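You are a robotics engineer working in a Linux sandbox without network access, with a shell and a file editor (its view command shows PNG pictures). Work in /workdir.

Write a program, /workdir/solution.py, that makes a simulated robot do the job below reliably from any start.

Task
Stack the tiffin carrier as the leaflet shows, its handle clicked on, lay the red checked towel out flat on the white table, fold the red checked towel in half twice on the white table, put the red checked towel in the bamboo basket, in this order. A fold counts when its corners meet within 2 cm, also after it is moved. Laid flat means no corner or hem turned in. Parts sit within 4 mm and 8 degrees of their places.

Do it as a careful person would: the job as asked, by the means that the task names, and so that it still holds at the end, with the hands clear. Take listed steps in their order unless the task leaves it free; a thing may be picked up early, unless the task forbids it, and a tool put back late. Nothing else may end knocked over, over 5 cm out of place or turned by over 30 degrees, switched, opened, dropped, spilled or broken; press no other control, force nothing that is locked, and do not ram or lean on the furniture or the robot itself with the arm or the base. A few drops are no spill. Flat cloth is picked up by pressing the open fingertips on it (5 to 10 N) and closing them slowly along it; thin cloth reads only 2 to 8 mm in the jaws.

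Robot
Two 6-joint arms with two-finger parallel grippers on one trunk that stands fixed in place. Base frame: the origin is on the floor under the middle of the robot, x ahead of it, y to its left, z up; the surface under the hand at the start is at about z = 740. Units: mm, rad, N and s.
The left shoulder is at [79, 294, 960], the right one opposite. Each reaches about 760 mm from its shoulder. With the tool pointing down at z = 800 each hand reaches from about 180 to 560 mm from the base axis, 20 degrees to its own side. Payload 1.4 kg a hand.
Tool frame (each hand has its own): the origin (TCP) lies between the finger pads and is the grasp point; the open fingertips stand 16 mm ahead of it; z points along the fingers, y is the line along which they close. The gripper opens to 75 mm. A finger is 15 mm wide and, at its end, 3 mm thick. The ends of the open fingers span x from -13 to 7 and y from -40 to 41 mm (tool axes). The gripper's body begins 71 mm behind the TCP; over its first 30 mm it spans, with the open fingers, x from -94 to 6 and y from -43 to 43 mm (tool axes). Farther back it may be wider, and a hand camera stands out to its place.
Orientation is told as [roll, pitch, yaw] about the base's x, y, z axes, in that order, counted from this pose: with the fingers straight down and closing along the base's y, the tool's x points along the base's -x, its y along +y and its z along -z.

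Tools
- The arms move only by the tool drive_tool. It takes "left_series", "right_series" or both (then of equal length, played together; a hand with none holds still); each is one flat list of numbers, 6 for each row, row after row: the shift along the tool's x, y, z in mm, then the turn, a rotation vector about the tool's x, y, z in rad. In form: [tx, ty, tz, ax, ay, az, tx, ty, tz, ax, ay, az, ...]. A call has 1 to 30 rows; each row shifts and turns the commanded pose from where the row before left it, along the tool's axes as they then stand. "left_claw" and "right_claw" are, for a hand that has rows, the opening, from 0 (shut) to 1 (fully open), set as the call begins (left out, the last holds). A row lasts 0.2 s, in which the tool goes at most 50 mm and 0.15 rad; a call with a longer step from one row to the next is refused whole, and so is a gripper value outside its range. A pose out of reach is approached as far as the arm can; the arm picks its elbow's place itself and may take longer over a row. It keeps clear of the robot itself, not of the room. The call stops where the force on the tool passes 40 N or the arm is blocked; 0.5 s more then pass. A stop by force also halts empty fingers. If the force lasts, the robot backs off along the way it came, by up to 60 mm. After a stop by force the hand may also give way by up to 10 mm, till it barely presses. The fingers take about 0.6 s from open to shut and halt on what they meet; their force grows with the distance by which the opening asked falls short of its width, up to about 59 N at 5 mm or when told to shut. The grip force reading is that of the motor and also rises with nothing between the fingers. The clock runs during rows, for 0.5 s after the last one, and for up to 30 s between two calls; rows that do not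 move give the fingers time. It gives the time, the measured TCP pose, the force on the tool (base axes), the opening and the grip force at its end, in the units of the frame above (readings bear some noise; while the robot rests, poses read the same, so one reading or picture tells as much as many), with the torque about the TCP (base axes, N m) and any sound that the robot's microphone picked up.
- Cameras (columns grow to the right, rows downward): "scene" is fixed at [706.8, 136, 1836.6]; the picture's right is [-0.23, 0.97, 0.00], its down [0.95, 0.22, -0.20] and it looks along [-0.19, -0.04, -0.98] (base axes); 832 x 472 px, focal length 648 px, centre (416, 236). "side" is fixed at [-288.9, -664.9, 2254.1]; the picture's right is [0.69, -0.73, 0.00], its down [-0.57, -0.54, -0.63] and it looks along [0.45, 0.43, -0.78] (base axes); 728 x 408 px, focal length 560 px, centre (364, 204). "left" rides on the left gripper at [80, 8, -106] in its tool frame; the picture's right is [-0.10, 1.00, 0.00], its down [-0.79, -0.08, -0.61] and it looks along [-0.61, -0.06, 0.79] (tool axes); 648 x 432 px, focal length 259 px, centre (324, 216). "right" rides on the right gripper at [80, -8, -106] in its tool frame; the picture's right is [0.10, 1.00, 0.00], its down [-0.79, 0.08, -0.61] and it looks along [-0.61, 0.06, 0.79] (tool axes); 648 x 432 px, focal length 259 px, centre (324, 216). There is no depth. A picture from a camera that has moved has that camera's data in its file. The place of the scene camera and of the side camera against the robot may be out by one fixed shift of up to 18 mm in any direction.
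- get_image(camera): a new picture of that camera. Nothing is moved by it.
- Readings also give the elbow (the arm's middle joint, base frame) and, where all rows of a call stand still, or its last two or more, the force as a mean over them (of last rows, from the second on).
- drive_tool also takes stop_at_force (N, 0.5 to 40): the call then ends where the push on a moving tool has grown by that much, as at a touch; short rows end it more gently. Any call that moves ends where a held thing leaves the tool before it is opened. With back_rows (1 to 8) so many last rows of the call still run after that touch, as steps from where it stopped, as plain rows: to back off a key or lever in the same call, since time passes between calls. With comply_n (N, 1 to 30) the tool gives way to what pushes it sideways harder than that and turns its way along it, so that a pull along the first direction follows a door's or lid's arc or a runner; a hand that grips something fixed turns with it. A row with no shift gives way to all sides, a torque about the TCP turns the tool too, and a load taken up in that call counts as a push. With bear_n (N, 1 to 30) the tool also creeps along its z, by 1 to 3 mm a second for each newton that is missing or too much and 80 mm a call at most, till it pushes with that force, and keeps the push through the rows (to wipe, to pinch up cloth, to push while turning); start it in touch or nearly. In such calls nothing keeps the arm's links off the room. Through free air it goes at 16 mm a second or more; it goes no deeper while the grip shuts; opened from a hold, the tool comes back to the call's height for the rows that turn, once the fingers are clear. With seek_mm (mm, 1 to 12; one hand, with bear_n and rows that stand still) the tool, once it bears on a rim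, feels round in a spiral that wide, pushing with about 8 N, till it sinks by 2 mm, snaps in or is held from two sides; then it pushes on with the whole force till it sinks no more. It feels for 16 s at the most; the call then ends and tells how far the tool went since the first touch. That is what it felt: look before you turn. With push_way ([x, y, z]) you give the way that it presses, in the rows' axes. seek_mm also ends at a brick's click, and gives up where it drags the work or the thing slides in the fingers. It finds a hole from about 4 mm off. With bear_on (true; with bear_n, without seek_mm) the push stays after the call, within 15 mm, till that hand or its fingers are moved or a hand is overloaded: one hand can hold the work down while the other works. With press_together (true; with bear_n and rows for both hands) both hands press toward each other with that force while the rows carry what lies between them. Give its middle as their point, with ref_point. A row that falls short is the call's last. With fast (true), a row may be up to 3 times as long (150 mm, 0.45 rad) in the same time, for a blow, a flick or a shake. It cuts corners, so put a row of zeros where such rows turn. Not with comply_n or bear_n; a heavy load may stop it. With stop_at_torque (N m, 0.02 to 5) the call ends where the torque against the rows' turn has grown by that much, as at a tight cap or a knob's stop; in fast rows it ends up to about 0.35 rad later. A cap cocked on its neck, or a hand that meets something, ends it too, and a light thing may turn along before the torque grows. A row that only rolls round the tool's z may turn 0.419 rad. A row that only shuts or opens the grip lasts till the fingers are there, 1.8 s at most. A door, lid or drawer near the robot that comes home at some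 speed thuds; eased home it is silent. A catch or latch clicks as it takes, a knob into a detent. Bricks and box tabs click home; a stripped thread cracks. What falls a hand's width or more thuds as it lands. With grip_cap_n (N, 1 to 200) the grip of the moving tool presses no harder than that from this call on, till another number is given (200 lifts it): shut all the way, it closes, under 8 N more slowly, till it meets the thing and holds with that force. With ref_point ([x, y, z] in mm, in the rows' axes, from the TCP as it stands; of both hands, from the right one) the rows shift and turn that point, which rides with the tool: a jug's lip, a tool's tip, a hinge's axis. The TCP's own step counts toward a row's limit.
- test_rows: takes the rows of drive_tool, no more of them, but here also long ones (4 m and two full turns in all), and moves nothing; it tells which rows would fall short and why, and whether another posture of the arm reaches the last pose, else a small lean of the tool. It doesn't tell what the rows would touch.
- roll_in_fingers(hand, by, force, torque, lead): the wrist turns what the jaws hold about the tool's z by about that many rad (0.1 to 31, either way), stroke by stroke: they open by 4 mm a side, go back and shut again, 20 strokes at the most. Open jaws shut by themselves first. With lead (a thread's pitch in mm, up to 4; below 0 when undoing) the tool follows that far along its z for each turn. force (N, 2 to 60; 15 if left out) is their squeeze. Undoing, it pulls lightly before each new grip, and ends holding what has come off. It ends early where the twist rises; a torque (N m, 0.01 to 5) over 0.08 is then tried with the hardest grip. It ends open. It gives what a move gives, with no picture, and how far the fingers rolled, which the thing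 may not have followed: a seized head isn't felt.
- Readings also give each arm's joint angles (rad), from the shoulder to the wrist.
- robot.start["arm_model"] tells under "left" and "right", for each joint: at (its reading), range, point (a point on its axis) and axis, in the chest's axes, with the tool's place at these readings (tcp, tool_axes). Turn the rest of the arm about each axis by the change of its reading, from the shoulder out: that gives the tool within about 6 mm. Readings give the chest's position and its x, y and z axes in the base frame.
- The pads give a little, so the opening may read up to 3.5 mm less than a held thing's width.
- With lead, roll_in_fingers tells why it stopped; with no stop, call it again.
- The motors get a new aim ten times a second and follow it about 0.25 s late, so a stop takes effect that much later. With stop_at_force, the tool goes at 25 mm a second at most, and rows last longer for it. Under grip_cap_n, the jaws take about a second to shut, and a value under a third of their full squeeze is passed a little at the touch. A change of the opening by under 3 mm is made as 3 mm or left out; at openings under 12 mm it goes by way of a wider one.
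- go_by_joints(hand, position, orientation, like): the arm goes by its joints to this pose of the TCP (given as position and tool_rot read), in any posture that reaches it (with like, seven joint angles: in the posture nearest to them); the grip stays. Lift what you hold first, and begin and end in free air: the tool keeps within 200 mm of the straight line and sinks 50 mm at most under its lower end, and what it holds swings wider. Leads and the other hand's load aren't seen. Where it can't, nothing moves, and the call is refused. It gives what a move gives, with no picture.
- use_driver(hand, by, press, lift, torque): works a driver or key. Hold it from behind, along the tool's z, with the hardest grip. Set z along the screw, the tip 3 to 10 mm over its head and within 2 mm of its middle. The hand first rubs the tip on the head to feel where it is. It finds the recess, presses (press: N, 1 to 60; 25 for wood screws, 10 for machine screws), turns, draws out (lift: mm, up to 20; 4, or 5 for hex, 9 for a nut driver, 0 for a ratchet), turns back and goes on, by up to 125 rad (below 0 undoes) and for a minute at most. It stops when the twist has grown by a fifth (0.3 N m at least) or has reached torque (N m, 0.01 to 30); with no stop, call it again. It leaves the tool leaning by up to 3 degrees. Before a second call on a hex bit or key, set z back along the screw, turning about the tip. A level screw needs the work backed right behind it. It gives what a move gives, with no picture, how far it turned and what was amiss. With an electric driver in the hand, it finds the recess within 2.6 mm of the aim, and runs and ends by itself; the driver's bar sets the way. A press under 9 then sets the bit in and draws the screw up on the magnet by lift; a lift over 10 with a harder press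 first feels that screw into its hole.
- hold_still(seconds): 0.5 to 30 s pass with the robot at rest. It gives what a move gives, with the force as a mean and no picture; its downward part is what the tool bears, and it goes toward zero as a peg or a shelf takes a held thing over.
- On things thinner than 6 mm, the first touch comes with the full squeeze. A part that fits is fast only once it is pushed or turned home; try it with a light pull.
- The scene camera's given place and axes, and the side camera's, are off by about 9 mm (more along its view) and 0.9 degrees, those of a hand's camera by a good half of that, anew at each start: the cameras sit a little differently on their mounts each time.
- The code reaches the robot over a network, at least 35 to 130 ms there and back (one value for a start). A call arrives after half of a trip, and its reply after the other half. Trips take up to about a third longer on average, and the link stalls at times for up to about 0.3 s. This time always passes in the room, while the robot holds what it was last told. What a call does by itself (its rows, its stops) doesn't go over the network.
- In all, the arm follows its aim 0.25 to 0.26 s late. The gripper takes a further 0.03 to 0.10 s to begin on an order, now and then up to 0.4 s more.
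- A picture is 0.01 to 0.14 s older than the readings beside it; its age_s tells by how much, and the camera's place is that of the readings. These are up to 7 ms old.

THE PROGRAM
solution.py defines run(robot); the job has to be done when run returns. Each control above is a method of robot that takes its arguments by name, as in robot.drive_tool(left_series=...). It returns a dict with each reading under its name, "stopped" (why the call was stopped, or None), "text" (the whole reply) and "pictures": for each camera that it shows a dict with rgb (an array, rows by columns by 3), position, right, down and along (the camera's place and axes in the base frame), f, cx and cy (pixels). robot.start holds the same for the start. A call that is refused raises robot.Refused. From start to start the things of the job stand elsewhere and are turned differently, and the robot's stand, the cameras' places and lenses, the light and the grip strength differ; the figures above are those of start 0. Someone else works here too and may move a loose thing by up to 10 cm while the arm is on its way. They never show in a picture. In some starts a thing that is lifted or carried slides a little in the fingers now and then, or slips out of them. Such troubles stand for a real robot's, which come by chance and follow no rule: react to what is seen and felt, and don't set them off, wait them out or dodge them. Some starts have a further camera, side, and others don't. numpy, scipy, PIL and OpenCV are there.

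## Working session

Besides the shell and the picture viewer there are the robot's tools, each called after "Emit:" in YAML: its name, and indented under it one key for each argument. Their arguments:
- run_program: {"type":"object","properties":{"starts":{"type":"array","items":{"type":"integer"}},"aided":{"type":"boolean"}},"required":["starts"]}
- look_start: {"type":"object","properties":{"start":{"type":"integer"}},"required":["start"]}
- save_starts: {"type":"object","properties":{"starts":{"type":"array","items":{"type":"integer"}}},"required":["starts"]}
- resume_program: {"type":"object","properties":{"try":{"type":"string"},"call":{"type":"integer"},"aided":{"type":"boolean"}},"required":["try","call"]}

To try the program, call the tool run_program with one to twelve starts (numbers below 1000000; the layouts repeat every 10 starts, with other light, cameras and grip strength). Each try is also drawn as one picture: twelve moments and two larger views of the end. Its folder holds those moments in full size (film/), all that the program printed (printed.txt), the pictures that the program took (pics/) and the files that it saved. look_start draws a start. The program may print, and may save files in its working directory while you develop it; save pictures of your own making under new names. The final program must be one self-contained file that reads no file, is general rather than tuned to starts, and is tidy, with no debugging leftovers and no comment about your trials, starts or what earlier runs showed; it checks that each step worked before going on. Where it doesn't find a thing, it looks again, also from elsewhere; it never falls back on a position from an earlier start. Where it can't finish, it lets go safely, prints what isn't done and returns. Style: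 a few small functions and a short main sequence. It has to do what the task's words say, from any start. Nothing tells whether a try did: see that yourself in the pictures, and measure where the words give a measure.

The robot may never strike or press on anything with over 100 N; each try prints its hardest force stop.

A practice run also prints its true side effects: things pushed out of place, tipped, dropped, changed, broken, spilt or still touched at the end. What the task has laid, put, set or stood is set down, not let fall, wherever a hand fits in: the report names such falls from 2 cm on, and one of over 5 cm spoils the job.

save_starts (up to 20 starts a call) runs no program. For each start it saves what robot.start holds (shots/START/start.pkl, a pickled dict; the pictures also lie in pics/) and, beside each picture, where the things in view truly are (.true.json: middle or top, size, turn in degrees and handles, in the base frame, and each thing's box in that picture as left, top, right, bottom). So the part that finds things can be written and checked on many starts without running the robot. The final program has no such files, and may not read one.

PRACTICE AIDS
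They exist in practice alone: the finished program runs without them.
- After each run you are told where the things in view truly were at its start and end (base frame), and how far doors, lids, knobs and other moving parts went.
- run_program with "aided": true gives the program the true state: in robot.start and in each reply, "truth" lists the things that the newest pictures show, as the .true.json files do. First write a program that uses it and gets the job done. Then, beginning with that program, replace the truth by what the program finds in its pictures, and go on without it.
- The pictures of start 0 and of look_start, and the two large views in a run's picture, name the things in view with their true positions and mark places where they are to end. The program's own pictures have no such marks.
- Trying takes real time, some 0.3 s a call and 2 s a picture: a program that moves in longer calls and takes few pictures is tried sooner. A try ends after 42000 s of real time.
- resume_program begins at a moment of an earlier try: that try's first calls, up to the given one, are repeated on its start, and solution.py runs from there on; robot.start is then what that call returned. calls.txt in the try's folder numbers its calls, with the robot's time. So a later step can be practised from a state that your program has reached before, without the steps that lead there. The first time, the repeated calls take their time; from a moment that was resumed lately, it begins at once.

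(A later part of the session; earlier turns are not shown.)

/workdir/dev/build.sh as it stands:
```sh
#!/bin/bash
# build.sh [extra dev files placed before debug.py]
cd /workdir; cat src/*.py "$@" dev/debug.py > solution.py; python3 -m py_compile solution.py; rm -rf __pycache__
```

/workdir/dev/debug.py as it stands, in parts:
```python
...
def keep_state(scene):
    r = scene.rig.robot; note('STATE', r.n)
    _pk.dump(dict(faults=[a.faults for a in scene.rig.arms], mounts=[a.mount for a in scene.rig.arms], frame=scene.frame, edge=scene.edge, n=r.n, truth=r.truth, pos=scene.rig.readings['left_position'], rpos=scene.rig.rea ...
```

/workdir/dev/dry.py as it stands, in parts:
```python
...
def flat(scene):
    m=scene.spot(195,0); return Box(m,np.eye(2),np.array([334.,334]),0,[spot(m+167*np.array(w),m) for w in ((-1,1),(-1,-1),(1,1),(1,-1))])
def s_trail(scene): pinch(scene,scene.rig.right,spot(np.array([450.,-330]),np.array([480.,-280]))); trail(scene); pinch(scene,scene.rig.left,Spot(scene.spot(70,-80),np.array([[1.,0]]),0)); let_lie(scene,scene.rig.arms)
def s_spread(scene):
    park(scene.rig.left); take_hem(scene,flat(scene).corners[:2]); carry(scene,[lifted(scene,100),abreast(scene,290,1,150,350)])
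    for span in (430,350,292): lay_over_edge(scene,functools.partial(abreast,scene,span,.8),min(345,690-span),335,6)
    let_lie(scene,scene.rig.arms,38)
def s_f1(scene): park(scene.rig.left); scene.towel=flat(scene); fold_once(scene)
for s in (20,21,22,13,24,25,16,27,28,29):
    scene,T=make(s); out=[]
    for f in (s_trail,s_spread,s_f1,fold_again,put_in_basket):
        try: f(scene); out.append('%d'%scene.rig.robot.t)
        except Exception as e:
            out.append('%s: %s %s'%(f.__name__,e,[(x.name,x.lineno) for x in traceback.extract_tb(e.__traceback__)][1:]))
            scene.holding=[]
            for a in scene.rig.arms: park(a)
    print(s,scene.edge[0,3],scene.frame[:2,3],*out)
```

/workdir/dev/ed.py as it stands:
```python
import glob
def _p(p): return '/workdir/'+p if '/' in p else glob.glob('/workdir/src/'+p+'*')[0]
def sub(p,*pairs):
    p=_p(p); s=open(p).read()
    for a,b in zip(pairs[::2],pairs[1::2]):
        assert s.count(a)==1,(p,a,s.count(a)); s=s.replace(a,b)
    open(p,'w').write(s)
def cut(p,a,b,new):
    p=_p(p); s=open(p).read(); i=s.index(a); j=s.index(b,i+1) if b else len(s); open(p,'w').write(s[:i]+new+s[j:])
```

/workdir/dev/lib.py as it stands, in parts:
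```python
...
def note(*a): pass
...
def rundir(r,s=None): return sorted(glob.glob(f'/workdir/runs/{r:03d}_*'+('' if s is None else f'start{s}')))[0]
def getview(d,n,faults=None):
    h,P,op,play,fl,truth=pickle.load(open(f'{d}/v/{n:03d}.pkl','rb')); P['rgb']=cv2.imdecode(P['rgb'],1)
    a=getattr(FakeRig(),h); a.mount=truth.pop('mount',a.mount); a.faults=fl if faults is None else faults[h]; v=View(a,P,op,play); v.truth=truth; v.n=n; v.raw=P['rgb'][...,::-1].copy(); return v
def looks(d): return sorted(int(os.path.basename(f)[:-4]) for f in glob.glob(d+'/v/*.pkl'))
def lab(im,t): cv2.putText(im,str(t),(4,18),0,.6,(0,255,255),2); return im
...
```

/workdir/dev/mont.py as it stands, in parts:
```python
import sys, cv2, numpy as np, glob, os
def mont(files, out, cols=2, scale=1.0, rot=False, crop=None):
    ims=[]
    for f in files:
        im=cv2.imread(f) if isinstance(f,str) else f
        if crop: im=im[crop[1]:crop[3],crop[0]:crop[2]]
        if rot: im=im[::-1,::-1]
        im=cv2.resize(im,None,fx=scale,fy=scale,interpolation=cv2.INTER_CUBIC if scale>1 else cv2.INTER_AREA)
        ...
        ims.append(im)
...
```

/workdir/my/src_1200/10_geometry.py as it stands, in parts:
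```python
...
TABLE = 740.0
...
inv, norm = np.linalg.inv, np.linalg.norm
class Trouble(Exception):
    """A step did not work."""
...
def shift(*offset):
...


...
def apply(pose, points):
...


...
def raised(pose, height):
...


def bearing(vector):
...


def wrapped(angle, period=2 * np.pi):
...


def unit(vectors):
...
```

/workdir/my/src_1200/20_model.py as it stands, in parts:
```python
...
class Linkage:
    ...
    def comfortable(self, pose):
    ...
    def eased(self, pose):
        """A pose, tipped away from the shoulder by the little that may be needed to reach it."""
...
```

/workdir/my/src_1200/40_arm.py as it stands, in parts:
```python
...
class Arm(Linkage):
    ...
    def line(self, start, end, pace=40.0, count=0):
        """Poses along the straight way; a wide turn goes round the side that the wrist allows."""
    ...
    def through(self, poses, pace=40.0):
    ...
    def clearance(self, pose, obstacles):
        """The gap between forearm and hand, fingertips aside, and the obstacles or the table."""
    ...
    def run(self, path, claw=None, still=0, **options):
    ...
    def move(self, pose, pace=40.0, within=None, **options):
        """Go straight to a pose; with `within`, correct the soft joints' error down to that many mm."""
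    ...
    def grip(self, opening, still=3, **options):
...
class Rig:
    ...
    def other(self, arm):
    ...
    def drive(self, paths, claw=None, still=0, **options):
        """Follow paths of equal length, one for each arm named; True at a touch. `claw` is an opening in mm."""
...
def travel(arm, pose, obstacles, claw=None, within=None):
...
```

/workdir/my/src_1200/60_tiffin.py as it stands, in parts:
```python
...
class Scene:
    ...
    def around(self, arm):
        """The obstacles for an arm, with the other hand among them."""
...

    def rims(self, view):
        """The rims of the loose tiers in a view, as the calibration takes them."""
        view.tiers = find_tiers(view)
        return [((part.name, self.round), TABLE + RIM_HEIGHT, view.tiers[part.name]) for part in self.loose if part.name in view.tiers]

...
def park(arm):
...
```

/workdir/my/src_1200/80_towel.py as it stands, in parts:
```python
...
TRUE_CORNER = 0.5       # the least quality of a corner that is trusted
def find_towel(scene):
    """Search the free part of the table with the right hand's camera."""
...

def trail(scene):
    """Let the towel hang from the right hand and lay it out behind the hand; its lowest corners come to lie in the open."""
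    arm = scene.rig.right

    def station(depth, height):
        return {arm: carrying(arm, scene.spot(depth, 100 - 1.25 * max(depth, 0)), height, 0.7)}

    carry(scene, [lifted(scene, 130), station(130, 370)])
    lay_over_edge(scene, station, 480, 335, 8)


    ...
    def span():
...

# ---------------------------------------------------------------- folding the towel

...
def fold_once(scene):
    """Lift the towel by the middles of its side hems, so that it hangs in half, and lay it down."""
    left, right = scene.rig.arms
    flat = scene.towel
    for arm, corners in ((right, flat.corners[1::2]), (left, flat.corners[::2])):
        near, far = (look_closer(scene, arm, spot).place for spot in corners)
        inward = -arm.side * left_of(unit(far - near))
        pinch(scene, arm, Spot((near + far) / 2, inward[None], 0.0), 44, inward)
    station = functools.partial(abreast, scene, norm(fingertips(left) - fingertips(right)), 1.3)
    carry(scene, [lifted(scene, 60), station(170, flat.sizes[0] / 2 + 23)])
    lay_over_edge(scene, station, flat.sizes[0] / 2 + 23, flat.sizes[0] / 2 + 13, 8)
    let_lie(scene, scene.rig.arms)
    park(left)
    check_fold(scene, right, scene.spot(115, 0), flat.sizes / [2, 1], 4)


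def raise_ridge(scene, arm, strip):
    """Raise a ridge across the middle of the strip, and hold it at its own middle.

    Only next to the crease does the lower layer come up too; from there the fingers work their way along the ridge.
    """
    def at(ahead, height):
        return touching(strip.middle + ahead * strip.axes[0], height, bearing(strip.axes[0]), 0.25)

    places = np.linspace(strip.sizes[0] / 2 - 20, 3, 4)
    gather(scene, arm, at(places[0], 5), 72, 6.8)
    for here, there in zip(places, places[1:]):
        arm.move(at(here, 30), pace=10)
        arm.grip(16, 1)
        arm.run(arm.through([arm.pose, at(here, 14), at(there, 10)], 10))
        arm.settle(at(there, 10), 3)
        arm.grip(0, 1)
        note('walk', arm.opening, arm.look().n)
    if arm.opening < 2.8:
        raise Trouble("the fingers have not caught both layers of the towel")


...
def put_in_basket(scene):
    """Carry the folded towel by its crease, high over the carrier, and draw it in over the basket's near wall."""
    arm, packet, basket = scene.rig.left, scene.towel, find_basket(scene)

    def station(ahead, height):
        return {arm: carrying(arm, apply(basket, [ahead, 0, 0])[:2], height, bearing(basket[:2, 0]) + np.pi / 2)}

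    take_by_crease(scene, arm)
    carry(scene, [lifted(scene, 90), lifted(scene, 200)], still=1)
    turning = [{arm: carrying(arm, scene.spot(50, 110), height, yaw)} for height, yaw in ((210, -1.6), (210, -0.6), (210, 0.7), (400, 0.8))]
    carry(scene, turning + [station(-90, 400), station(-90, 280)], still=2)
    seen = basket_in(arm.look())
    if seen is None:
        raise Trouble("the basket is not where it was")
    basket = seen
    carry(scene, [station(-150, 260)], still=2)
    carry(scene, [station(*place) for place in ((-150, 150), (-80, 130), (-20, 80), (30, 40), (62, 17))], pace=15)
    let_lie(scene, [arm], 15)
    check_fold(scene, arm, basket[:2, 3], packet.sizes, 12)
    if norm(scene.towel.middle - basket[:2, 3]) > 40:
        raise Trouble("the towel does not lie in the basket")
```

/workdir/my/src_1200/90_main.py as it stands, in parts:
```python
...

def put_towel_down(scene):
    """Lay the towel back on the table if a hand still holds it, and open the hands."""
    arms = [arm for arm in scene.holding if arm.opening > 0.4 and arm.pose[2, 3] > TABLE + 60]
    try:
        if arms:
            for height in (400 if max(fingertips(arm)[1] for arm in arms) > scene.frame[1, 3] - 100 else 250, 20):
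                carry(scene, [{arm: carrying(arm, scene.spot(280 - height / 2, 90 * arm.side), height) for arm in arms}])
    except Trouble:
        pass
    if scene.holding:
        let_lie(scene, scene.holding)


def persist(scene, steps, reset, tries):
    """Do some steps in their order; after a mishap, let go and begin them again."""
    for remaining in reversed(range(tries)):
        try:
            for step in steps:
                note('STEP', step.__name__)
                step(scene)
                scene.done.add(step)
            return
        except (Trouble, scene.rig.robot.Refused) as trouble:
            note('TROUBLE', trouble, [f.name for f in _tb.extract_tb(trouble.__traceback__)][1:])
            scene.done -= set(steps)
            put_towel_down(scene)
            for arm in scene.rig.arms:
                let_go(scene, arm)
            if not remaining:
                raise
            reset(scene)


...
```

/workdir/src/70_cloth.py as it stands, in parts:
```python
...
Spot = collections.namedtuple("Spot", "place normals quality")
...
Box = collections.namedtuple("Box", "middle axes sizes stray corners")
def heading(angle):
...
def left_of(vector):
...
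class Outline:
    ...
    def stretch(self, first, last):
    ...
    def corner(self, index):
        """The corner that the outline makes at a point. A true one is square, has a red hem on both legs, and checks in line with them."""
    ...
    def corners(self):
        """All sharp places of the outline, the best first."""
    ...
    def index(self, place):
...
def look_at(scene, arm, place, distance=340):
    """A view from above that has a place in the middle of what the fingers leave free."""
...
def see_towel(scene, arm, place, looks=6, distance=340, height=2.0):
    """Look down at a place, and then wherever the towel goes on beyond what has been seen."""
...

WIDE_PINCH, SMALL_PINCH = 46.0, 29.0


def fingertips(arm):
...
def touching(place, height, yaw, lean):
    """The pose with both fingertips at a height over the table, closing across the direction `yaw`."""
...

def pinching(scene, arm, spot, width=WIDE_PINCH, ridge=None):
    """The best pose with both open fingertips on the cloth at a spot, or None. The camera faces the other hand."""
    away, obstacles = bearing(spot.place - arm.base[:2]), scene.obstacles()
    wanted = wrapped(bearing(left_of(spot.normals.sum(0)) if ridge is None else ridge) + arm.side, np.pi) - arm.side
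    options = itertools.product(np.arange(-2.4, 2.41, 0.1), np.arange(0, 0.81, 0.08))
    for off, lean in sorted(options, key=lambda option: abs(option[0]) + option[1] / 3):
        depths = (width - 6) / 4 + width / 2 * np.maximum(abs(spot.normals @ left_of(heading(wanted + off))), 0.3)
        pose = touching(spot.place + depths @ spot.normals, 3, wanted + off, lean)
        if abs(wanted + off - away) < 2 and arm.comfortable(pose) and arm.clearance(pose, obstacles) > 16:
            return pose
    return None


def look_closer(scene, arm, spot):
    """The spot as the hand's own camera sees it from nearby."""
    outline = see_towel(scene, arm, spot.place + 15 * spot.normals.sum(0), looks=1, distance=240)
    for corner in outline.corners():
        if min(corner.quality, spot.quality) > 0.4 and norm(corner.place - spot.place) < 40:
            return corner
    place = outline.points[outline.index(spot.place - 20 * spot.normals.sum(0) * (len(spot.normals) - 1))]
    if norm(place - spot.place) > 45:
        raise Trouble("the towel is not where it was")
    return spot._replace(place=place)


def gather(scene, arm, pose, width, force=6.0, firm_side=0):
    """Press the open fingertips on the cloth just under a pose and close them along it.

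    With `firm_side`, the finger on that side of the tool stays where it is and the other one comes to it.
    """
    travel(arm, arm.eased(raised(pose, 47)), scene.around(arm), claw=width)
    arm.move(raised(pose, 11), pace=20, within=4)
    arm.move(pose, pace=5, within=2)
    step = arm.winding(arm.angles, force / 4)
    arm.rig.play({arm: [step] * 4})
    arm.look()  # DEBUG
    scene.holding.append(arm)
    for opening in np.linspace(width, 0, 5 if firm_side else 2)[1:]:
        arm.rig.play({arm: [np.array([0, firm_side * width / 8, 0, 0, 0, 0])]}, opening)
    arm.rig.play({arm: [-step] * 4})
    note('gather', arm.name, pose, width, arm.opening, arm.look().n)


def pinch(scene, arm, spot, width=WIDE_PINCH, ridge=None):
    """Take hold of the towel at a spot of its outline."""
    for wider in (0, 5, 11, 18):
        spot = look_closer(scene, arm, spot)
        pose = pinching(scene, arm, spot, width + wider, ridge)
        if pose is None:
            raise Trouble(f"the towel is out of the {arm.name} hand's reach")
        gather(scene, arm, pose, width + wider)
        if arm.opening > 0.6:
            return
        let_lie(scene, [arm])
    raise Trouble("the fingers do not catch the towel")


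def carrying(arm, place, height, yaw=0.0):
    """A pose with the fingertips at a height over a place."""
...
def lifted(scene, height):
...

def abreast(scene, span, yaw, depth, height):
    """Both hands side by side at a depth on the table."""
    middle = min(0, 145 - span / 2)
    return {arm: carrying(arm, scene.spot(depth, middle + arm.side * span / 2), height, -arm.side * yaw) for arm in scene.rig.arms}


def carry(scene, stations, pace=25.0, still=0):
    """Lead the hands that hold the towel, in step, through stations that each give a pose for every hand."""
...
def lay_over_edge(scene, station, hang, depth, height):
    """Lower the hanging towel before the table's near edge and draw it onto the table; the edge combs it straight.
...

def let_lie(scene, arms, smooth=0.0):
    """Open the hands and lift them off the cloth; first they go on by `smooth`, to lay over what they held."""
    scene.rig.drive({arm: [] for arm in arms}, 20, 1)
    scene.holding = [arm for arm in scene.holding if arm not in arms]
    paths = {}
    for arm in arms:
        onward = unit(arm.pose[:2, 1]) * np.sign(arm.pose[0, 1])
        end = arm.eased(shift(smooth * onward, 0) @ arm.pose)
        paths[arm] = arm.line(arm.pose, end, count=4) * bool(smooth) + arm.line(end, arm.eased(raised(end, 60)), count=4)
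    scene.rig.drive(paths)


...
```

```bash
cd /workdir/dev; python3 - <<'E'
from ed import *
sub('70_cloth','WIDE_PINCH, SMALL_PINCH = 46.0, 29.0\n','PINCH = 46.0        # how far apart the fingertips are put on the cloth\n')
cut('70_cloth','def pinching(','def look_closer(','''def pinching(scene, arm, spot, ridge=None, width=PINCH):
    """The best pose with both open fingertips on the cloth at a spot, or None. The camera looks along the ridge that they will raise."""
    away, obstacles = bearing(spot.place - arm.base[:2]), scene.obstacles()
    wanted = wrapped(bearing(left_of(spot.normals.sum(0))) + arm.side, np.pi) - arm.side if ridge is None else bearing(ridge)
    options = itertools.product(np.arange(-2.4, 2.41, 0.1), np.arange(0, 0.81, 0.08))
    for off, lean in sorted(options, key=lambda option: abs(option[0]) + option[1] / 3):
        across = left_of(heading(wanted + off))
        place = spot.place + ((width - 6) / 4 + width / 2 * np.maximum(abs(spot.normals @ across), 0.3)) @ spot.normals
        pose = touching(place, 3, wanted + off, lean)
        if (abs(wanted + off - away) < 2 and scene.depth(place) > width / 2 * abs(across[0]) + 4
                and arm.comfortable(pose) and arm.clearance(pose, obstacles) > 12):
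            return pose
    return None


''')
sub('70_cloth','def pinch(scene, arm, spot, width=WIDE_PINCH, ridge=None):','def pinch(scene, arm, spot, ridge=None):',
'''    for wider in (0, 5, 11, 18):
''','''    for width in PINCH + np.array([0, 5, 11, 18]):
''','pinching(scene, arm, spot, width + wider, ridge)','pinching(scene, arm, spot, ridge, width)','gather(scene, arm, pose, width + wider)','gather(scene, arm, pose, width)',
'''def abreast(scene, span, yaw, depth, height):''','''def span(scene):
    return norm(np.subtract(*map(fingertips, scene.rig.arms)))


def abreast(scene, apart, yaw, depth, height):''','''    middle = min(0, 145 - span / 2)
    return {arm: carrying(arm, scene.spot(depth, middle + arm.side * span / 2), height, -arm.side * yaw) for arm in scene.rig.arms}''',
'''    middle = min(0, 140 - apart / 2)
    return {arm: carrying(arm, scene.spot(depth, middle + arm.side * apart / 2), height, -arm.side * yaw) for arm in scene.rig.arms}''')
cut('70_cloth','def let_lie(',None,'''def let_lie(scene, arms):
    """Open the hands and lift them well clear of the cloth."""
    scene.rig.drive({arm: [] for arm in arms}, 20, 1)
    scene.holding = [arm for arm in scene.holding if arm not in arms]
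    paths = {arm: [arm.pose] for arm in arms}
    for arm, path in paths.items():
        for _ in range(2):
            path += arm.line(path[-1], arm.eased(raised(path[-1], 55 * (path[-1][2, 3] < TABLE + 150))), count=3)
    scene.rig.drive({arm: path[1:] for arm, path in paths.items()})


def stroke(scene, arm, box, ahead):
    """Pass the shut fingers out over the corner on the hand's side, just above the cloth, so that what stands up is laid over."""
    outward = np.array([ahead, arm.side])
    way = [carrying(arm, box.middle + (outward * (box.sizes / 2 + beyond)) @ box.axes, 7, -0.6 * arm.side) for beyond in np.linspace(-65, 15, 9)]
    way = list(itertools.takewhile(lambda pose: arm.clearance(pose, scene.around(arm)) > 13, way))
    if way:
        travel(arm, arm.eased(raised(way[0], 45)), scene.around(arm), claw=0)
        arm.move(way[0], pace=12, within=2.5)
        arm.run(arm.through([*way, arm.eased(raised(way[-1], 60))], 15))


def drag(scene, starts, ends):
    """Press the shut fingers of both hands on the cloth and slide it along the table."""
    def station(places, height):
        return {arm: carrying(arm, place, height, -1.3 * arm.side) for arm, place in zip(scene.rig.arms, places)}

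    for arm in scene.rig.arms:
        travel(arm, station(starts, 50)[arm], scene.around(arm), claw=0)
        arm.move(station(starts, 8)[arm], pace=15, within=3)
    carry(scene, [station(starts, -7), station(ends, -7), station(ends, 60)], pace=10)
''')
sub('60_tiffin','''    def rims(self, view):''','''    def depth(self, place):
        return apply(inv(self.edge), np.r_[place, TABLE])[0]

    def rims(self, view):''')
cut('80_towel','def trail(scene):','# ---------------------------------------------------------------- folding','''def trail(scene, arm):
    """Let the towel hang from one hand and lay it out behind the hand; its lowest corner comes to lie in the open."""
    way = ((0, 420), (150, 420), (-250, 25), (-330, 12)) if arm is scene.rig.right else ((0, 420), (-170, 400), (110, 15))
    stations = [{arm: carrying(arm, scene.spot(140, aside), height, -0.4 * arm.side)} for aside, height in way]
    carry(scene, [lifted(scene, 400 if fingertips(arm)[1] > scene.frame[1, 3] - 150 else 200), *stations[:2]], still=2)
    carry(scene, stations[2:])


def spread(scene, yaw):
    """Lift the towel with both hands, part them until it holds them back, and lay it on the table."""
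    def part(by):
        carry(scene, [{arm: shift(0, arm.side * by / 2, 0) @ arm.pose for arm in scene.rig.arms}], pace=8)
        return by

    carry(scene, [lifted(scene, 100), abreast(scene, max(span(scene), 215), yaw, 150, 350)], still=2)
    asked = span(scene)
    while asked < min(span(scene) + 35, 480):
        asked += part(24)
    taut = max(span(scene) - 10, 210)
    note('span', taut)
    part(taut - asked)
    lay_over_edge(scene, functools.partial(abreast, scene, taut, yaw), min(345, 690 - taut), np.clip(taut + 50, 315, 335), 10)


def can_take(scene, arm, spot, other):
    """Whether a hand can pinch at a spot while the other hand is at another place."""
    reaches = np.linspace(arm.base[:2], spot.place, 30), np.linspace(scene.rig.other(arm).base[:2], other, 30)
    return cdist(*reaches).min() > 215 and pinching(scene, arm, spot) is not None


def hem_spots(outline, index):
    """Places on the two hems that leave a corner, as far from it as they lie straight; the farthest first."""
    for steps in (55, 45, 35, 28):
        for first, last, at in ((index, index + steps + 14, index + steps), (index - steps - 14, index, index - steps)):
            leg = outline.stretch(first, last)
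            normal = left_of(unit(leg[-1] - leg[0]))
            if np.ptp(leg @ normal) < 9 or steps == 28:
                yield Spot(outline.stretch(at, at + 1)[0], normal[None], 0.0)


def unfold(scene, outline):
    """Find two neighbouring corners of the crumpled towel and spread it by them.

    Held by a hem, the towel hangs with a far corner lowest. Held by that hem and that corner, it hangs with a
    neighbour of that corner lowest.
    """
    left, right = scene.rig.arms
    spots = (spot for corner in outline.corners() for spot in hem_spots(outline, outline.index(corner.place)))
    spot = next((spot for spot in spots if pinching(scene, right, spot) is not None), None)
    if spot is None:
        raise Trouble("the towel is out of reach")
    pinch(scene, right, spot)
    trail(scene, right)
    held = fingertips(right)
    spot = max(see_towel(scene, left, scene.spot(140, 20), looks=1).corners(), key=lambda spot: norm(spot.place - held), default=None)
    if spot is None or norm(spot.place - held) < 290 or not can_take(scene, left, spot, held):
        return
    pinch(scene, left, spot)
    spread(scene, 0.9)
    let_lie(scene, [right])
    held = fingertips(left)
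    spots = [spot for spot in see_towel(scene, right, scene.spot(100, -70), looks=1).corners()
             if 235 < norm(spot.place - held) < 370 and can_take(scene, right, spot, held)]
    if spots:
        spot = min(spots, key=lambda spot: spot.place[0] - 60 * spot.quality)
        pinch(scene, right, spot, held - spot.place)
        spread(scene, 1.1)


def hem_ends(scene, outline):
    """The best two ends of a long straight hem that the hands can take, the left one first; None if there are none."""
    pairs = []
    for start, end in itertools.permutations(outline.corners(), 2):
        first, last = outline.index(start.place), outline.index(end.place)
        hem, way = outline.stretch(first, first + (last - first) % len(outline.points) + 1), end.place - start.place
        if max(start.quality, end.quality) > TRUE_CORNER and 245 < norm(way) < 380 and abs((hem - start.place) @ left_of(unit(way))).max() < 28:
            pairs.append((start.quality + end.quality - 0.3 * unit(way)[1], (start, end) if way[1] < 0 else (end, start)))
    return next((pair for _, pair in sorted(pairs, key=lambda item: -item[0])
                 if all(can_take(scene, arm, spot, other.place) for arm, spot, other in zip(scene.rig.arms, pair, pair[::-1]))), None)


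def take_hem(scene, ends):
    pinch(scene, scene.rig.right, ends[1], ends[0].place - ends[1].place)
    pinch(scene, scene.rig.left, ends[0], ends[1].place - ends[0].place)


def smooth_out(scene, box):
    """Take the last creases out of the open towel.

    It is lifted by its near hem, set down far out and drawn in until that hem hangs over the table's edge. Then its
    far corners are stroked flat, and by them it is slid back onto the table.
    """
    left, right = arms = scene.rig.arms
    take_hem(scene, box.corners[:2])
    station, hang = functools.partial(abreast, scene, span(scene), 1.4), span(scene) - 22
    carry(scene, [lifted(scene, 80), station(150, hang + 40), station(350, hang + 25)], still=2)
    carry(scene, [station(270, hang - 45), station(90, 110), station(-30, 30)], pace=18)
    let_lie(scene, arms)
    box, starts = find_towel(scene).box(), []
    for arm, spot in ((right, box.corners[3]), (left, box.corners[2])):
        stroke(scene, arm, box, 1)
        spot = look_closer(scene, arm, spot._replace(quality=1))
        starts.insert(0, spot.place + 16 * spot.normals.sum(0))
    apart = norm(starts[0] - starts[1]) + 6
    drag(scene, starts, [scene.spot(apart + 28, aside) for aside in (140, 140 - apart)])


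def is_square(box, within):
    note('box', box.middle, box.sizes, box.stray, [spot.quality for spot in box.corners])
    return box.sizes.min() > 240 and np.ptp(box.sizes) < within and box.stray < within


def lies_flat(scene):
    """Whether the towel is a clean square with its four corners in the open; a doubtful one is looked at from nearby."""
    scene.towel = box = find_towel(scene).box()
    keep_state(scene)  # DEBUG
    if not is_square(box, 14):
        return False
    for arm, spot in zip(scene.rig.arms * 2, box.corners):
        if spot.quality < TRUE_CORNER:
            park(scene.rig.other(arm))
            if look_closer(scene, arm, spot._replace(quality=TRUE_CORNER)).quality <= TRUE_CORNER:
                return False
    return True


def lay_flat(scene):
    """Work on the towel until it lies flat before the robot."""
    smoothing = False
    for _ in range(7):
        outline = find_towel(scene)
        keep_state(scene)  # DEBUG
        box, ends = outline.box(), hem_ends(scene, outline)
        smoothing = not smoothing and is_square(box, 60) and ends is not None
        if smoothing:
            smooth_out(scene, box)
            if lies_flat(scene):
                return
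            continue
        if ends:
            take_hem(scene, ends)
            spread(scene, 1.3)
        else:
            unfold(scene, outline)
        let_lie(scene, scene.holding)
    raise Trouble("the towel does not lie flat")


''')
sub('80_towel','Spot((near + far) / 2, inward[None], 0.0), 44, inward)','Spot((near + far) / 2, inward[None], 0.0), inward)',
'norm(fingertips(left) - fingertips(right)), 1.3)','span(scene), 1.3)','WIDE_PINCH','PINCH','let_lie(scene, [arm], 15)','let_lie(scene, [arm])','(30, 40), (62, 17)','(35, 40), (72, 17)')
cut('90_main','def put_towel_down','def persist','''def put_towel_down(scene):
    """Open the hands that hold the towel; if it hangs from them, the last one lays it on the table first."""
    holding = [arm for arm in scene.rig.arms if arm in scene.holding and arm.opening > 0.4]
    last = holding[-1:] if any(arm.pose[2, 3] > TABLE + 60 for arm in holding) else []
    for arm in set(scene.holding) - set(last):
        let_lie(scene, [arm])
        park(arm)
    for arm in last:
        try:
            trail(scene, arm)
        except Trouble:
            travel(arm, carrying(arm, scene.spot(250, 0), 40), scene.around(arm))
        let_lie(scene, [arm])


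''')
E
cat dry.py | sed -n 30,60p >/dev/null; grep -n "def box" -A12 ../src/70_cloth.py | head -5
```

```text
83:    def box(self):
84-        """The rectangle that the outline runs along."""
85-        ways = bearing((np.roll(self.points, -8, 0) - np.roll(self.points, 8, 0)).T)
86-        yaw = np.angle(np.exp(4j * ways).sum()) / 4
87-        axes = np.array([heading(yaw), left_of(heading(yaw))])
```

```bash
cd /workdir/dev; python3 - <<'E'
from ed import *
sub('70_cloth','if min(corner.quality, spot.quality) > 0.4 and norm','if len(spot.normals) == 2 and corner.quality > 0.4 and norm','    return spot._replace(place=place)','    return Spot(place, spot.normals, 0.0)',
'    outward = np.array([ahead, arm.side])\n','    park(scene.rig.other(arm))\n    outward = np.array([ahead, arm.side])\n')
sub('80_towel','spot._replace(quality=1)','spot','spot._replace(quality=TRUE_CORNER)).quality <= TRUE_CORNER','spot).quality < TRUE_CORNER',
'''    take_hem(scene, box.corners[:2])
''','''    for arm, spot in zip(arms, box.corners):
        if spot.quality < TRUE_CORNER:
            stroke(scene, arm, box, -1)
    take_hem(scene, box.corners[:2])
''')
cut('dev/dry.py','def s_trail','def s_f1','''def s_trail(scene):
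    L,R=scene.rig.arms
    pinch(scene,R,spot(np.array([450.,-330]),np.array([480.,-280]))); trail(scene,R); look_at(scene,L,scene.spot(140,20)); A=spot(scene.spot(140,40),scene.spot(140,-100)); assert can_take(scene,L,A,fingertips(R)),'A'; pinch(scene,L,A)
    carry(scene,[lifted(scene,100),abreast(scene,340,.9,150,350)])
    for sp in (430,290,350): lay_over_edge(scene,functools.partial(abreast,scene,sp,.9),min(345,690-sp),335,10)
    let_lie(scene,[R]); look_at(scene,R,scene.spot(100,-70))
    for aside,d in ((-50,60),(-120,130)):
        D=spot(scene.spot(d,aside),scene.spot(300,aside)); assert can_take(scene,R,D,fingertips(L)),'D'
    pinch(scene,R,D,fingertips(L)-D.place); carry(scene,[lifted(scene,100),abreast(scene,290,1.1,150,350)]); lay_over_edge(scene,functools.partial(abreast,scene,290,1.3),345,335,10)
    carry(scene,[abreast(scene,290,1.1,150,350)]); put_towel_down(scene); park(R); scene.holding=[L]; L.grip(0); trail(scene,L); let_lie(scene,[L])
class O:
    def __init__(s,b): s.b=b
    def box(s): return s.b
def s_spread(scene):
    def ft(scene):
        park(scene.rig.left); look_at(scene,scene.rig.right,scene.spot(170,-60)); b=flat(scene); d=np.array([-120.,0]); return O(Box(b.middle+d,b.axes,b.sizes,0,[c._replace(place=c.place+d) for c in b.corners]))
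    lib.find_towel=ft; park(scene.rig.left); b=flat(scene); smooth_out(scene,b._replace(corners=[c._replace(quality=0) for c in b.corners]))
''')
E
time python3 dry.py 2>&1 | cut -c1-420
```

```text
20 330.0 [387. 261.] 147 249 305 348 393
21 330.0 [420. 300.] 145 246 302 345 389
22 330.0 [428. 251.] 147 249 306 348 394
13 330.0 [406. 300.] 145 247 302 345 390
24 280.0 [370. 300.] 146 246 301 344 386
25 330.0 [439. 398.] 145 246 301 344 388
16 230.0 [326. 352.] 148 246 301 344 388
27 330.0 [398. 264.] 147 249 305 347 392
28 330.0 [420. 350.] 145 246 301 344 389
29 330.0 [420. 250.] 147 249 306 349 394
real	0m19.873s
user	0m19.733s
sys	0m0.099s
```

```bash
cd /workdir/dev; cat > t51.py <<'E'
from lib import *
ims=[]
for r,s,N in ((37,35,(525,528,533,538,543)),(35,29,None)):
    d=rundir(r,s)
    if N is None: N=[n for n in looks(d) if n>520][:7]; print(N); N=N[-5:] if len(sys.argv)<2 else list(map(int,sys.argv[1:]))
    for n in N: ims.append(lab(getview(d,n).raw[0:260,164:484].copy(),n))
mont(ims,'/workdir/my/a.png',5,1)
E
grep -E "^(gather|walk)" ../runs/035_*start29/log.txt; python3 t51.py
```

```text
[551, 555, 558, 560, 562, 564, 567]
```

View /workdir/my/a.png

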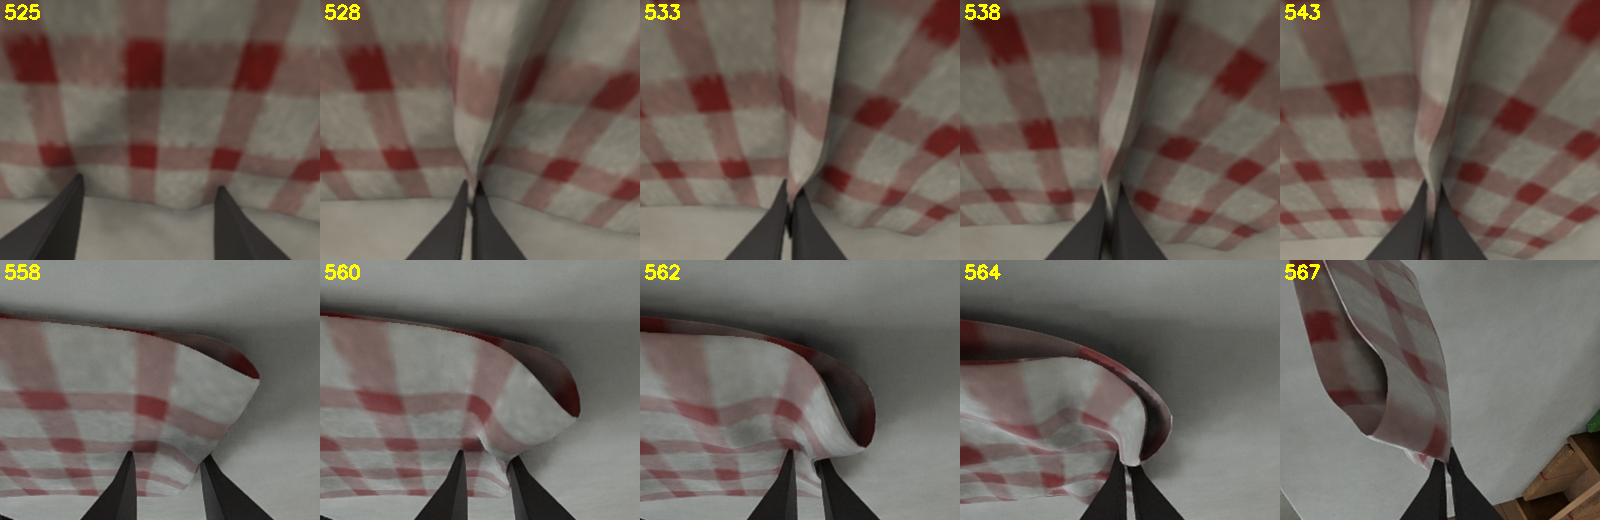

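```bash
cd /workdir/dev; python3 - <<'E'
from ed import *
sub('70_cloth','force=6.0','force=7.5')
sub('80_towel','72, 6.8)','72, 9.5)')
E
cd ..; dev/build.sh
```

```text
(no output)
```

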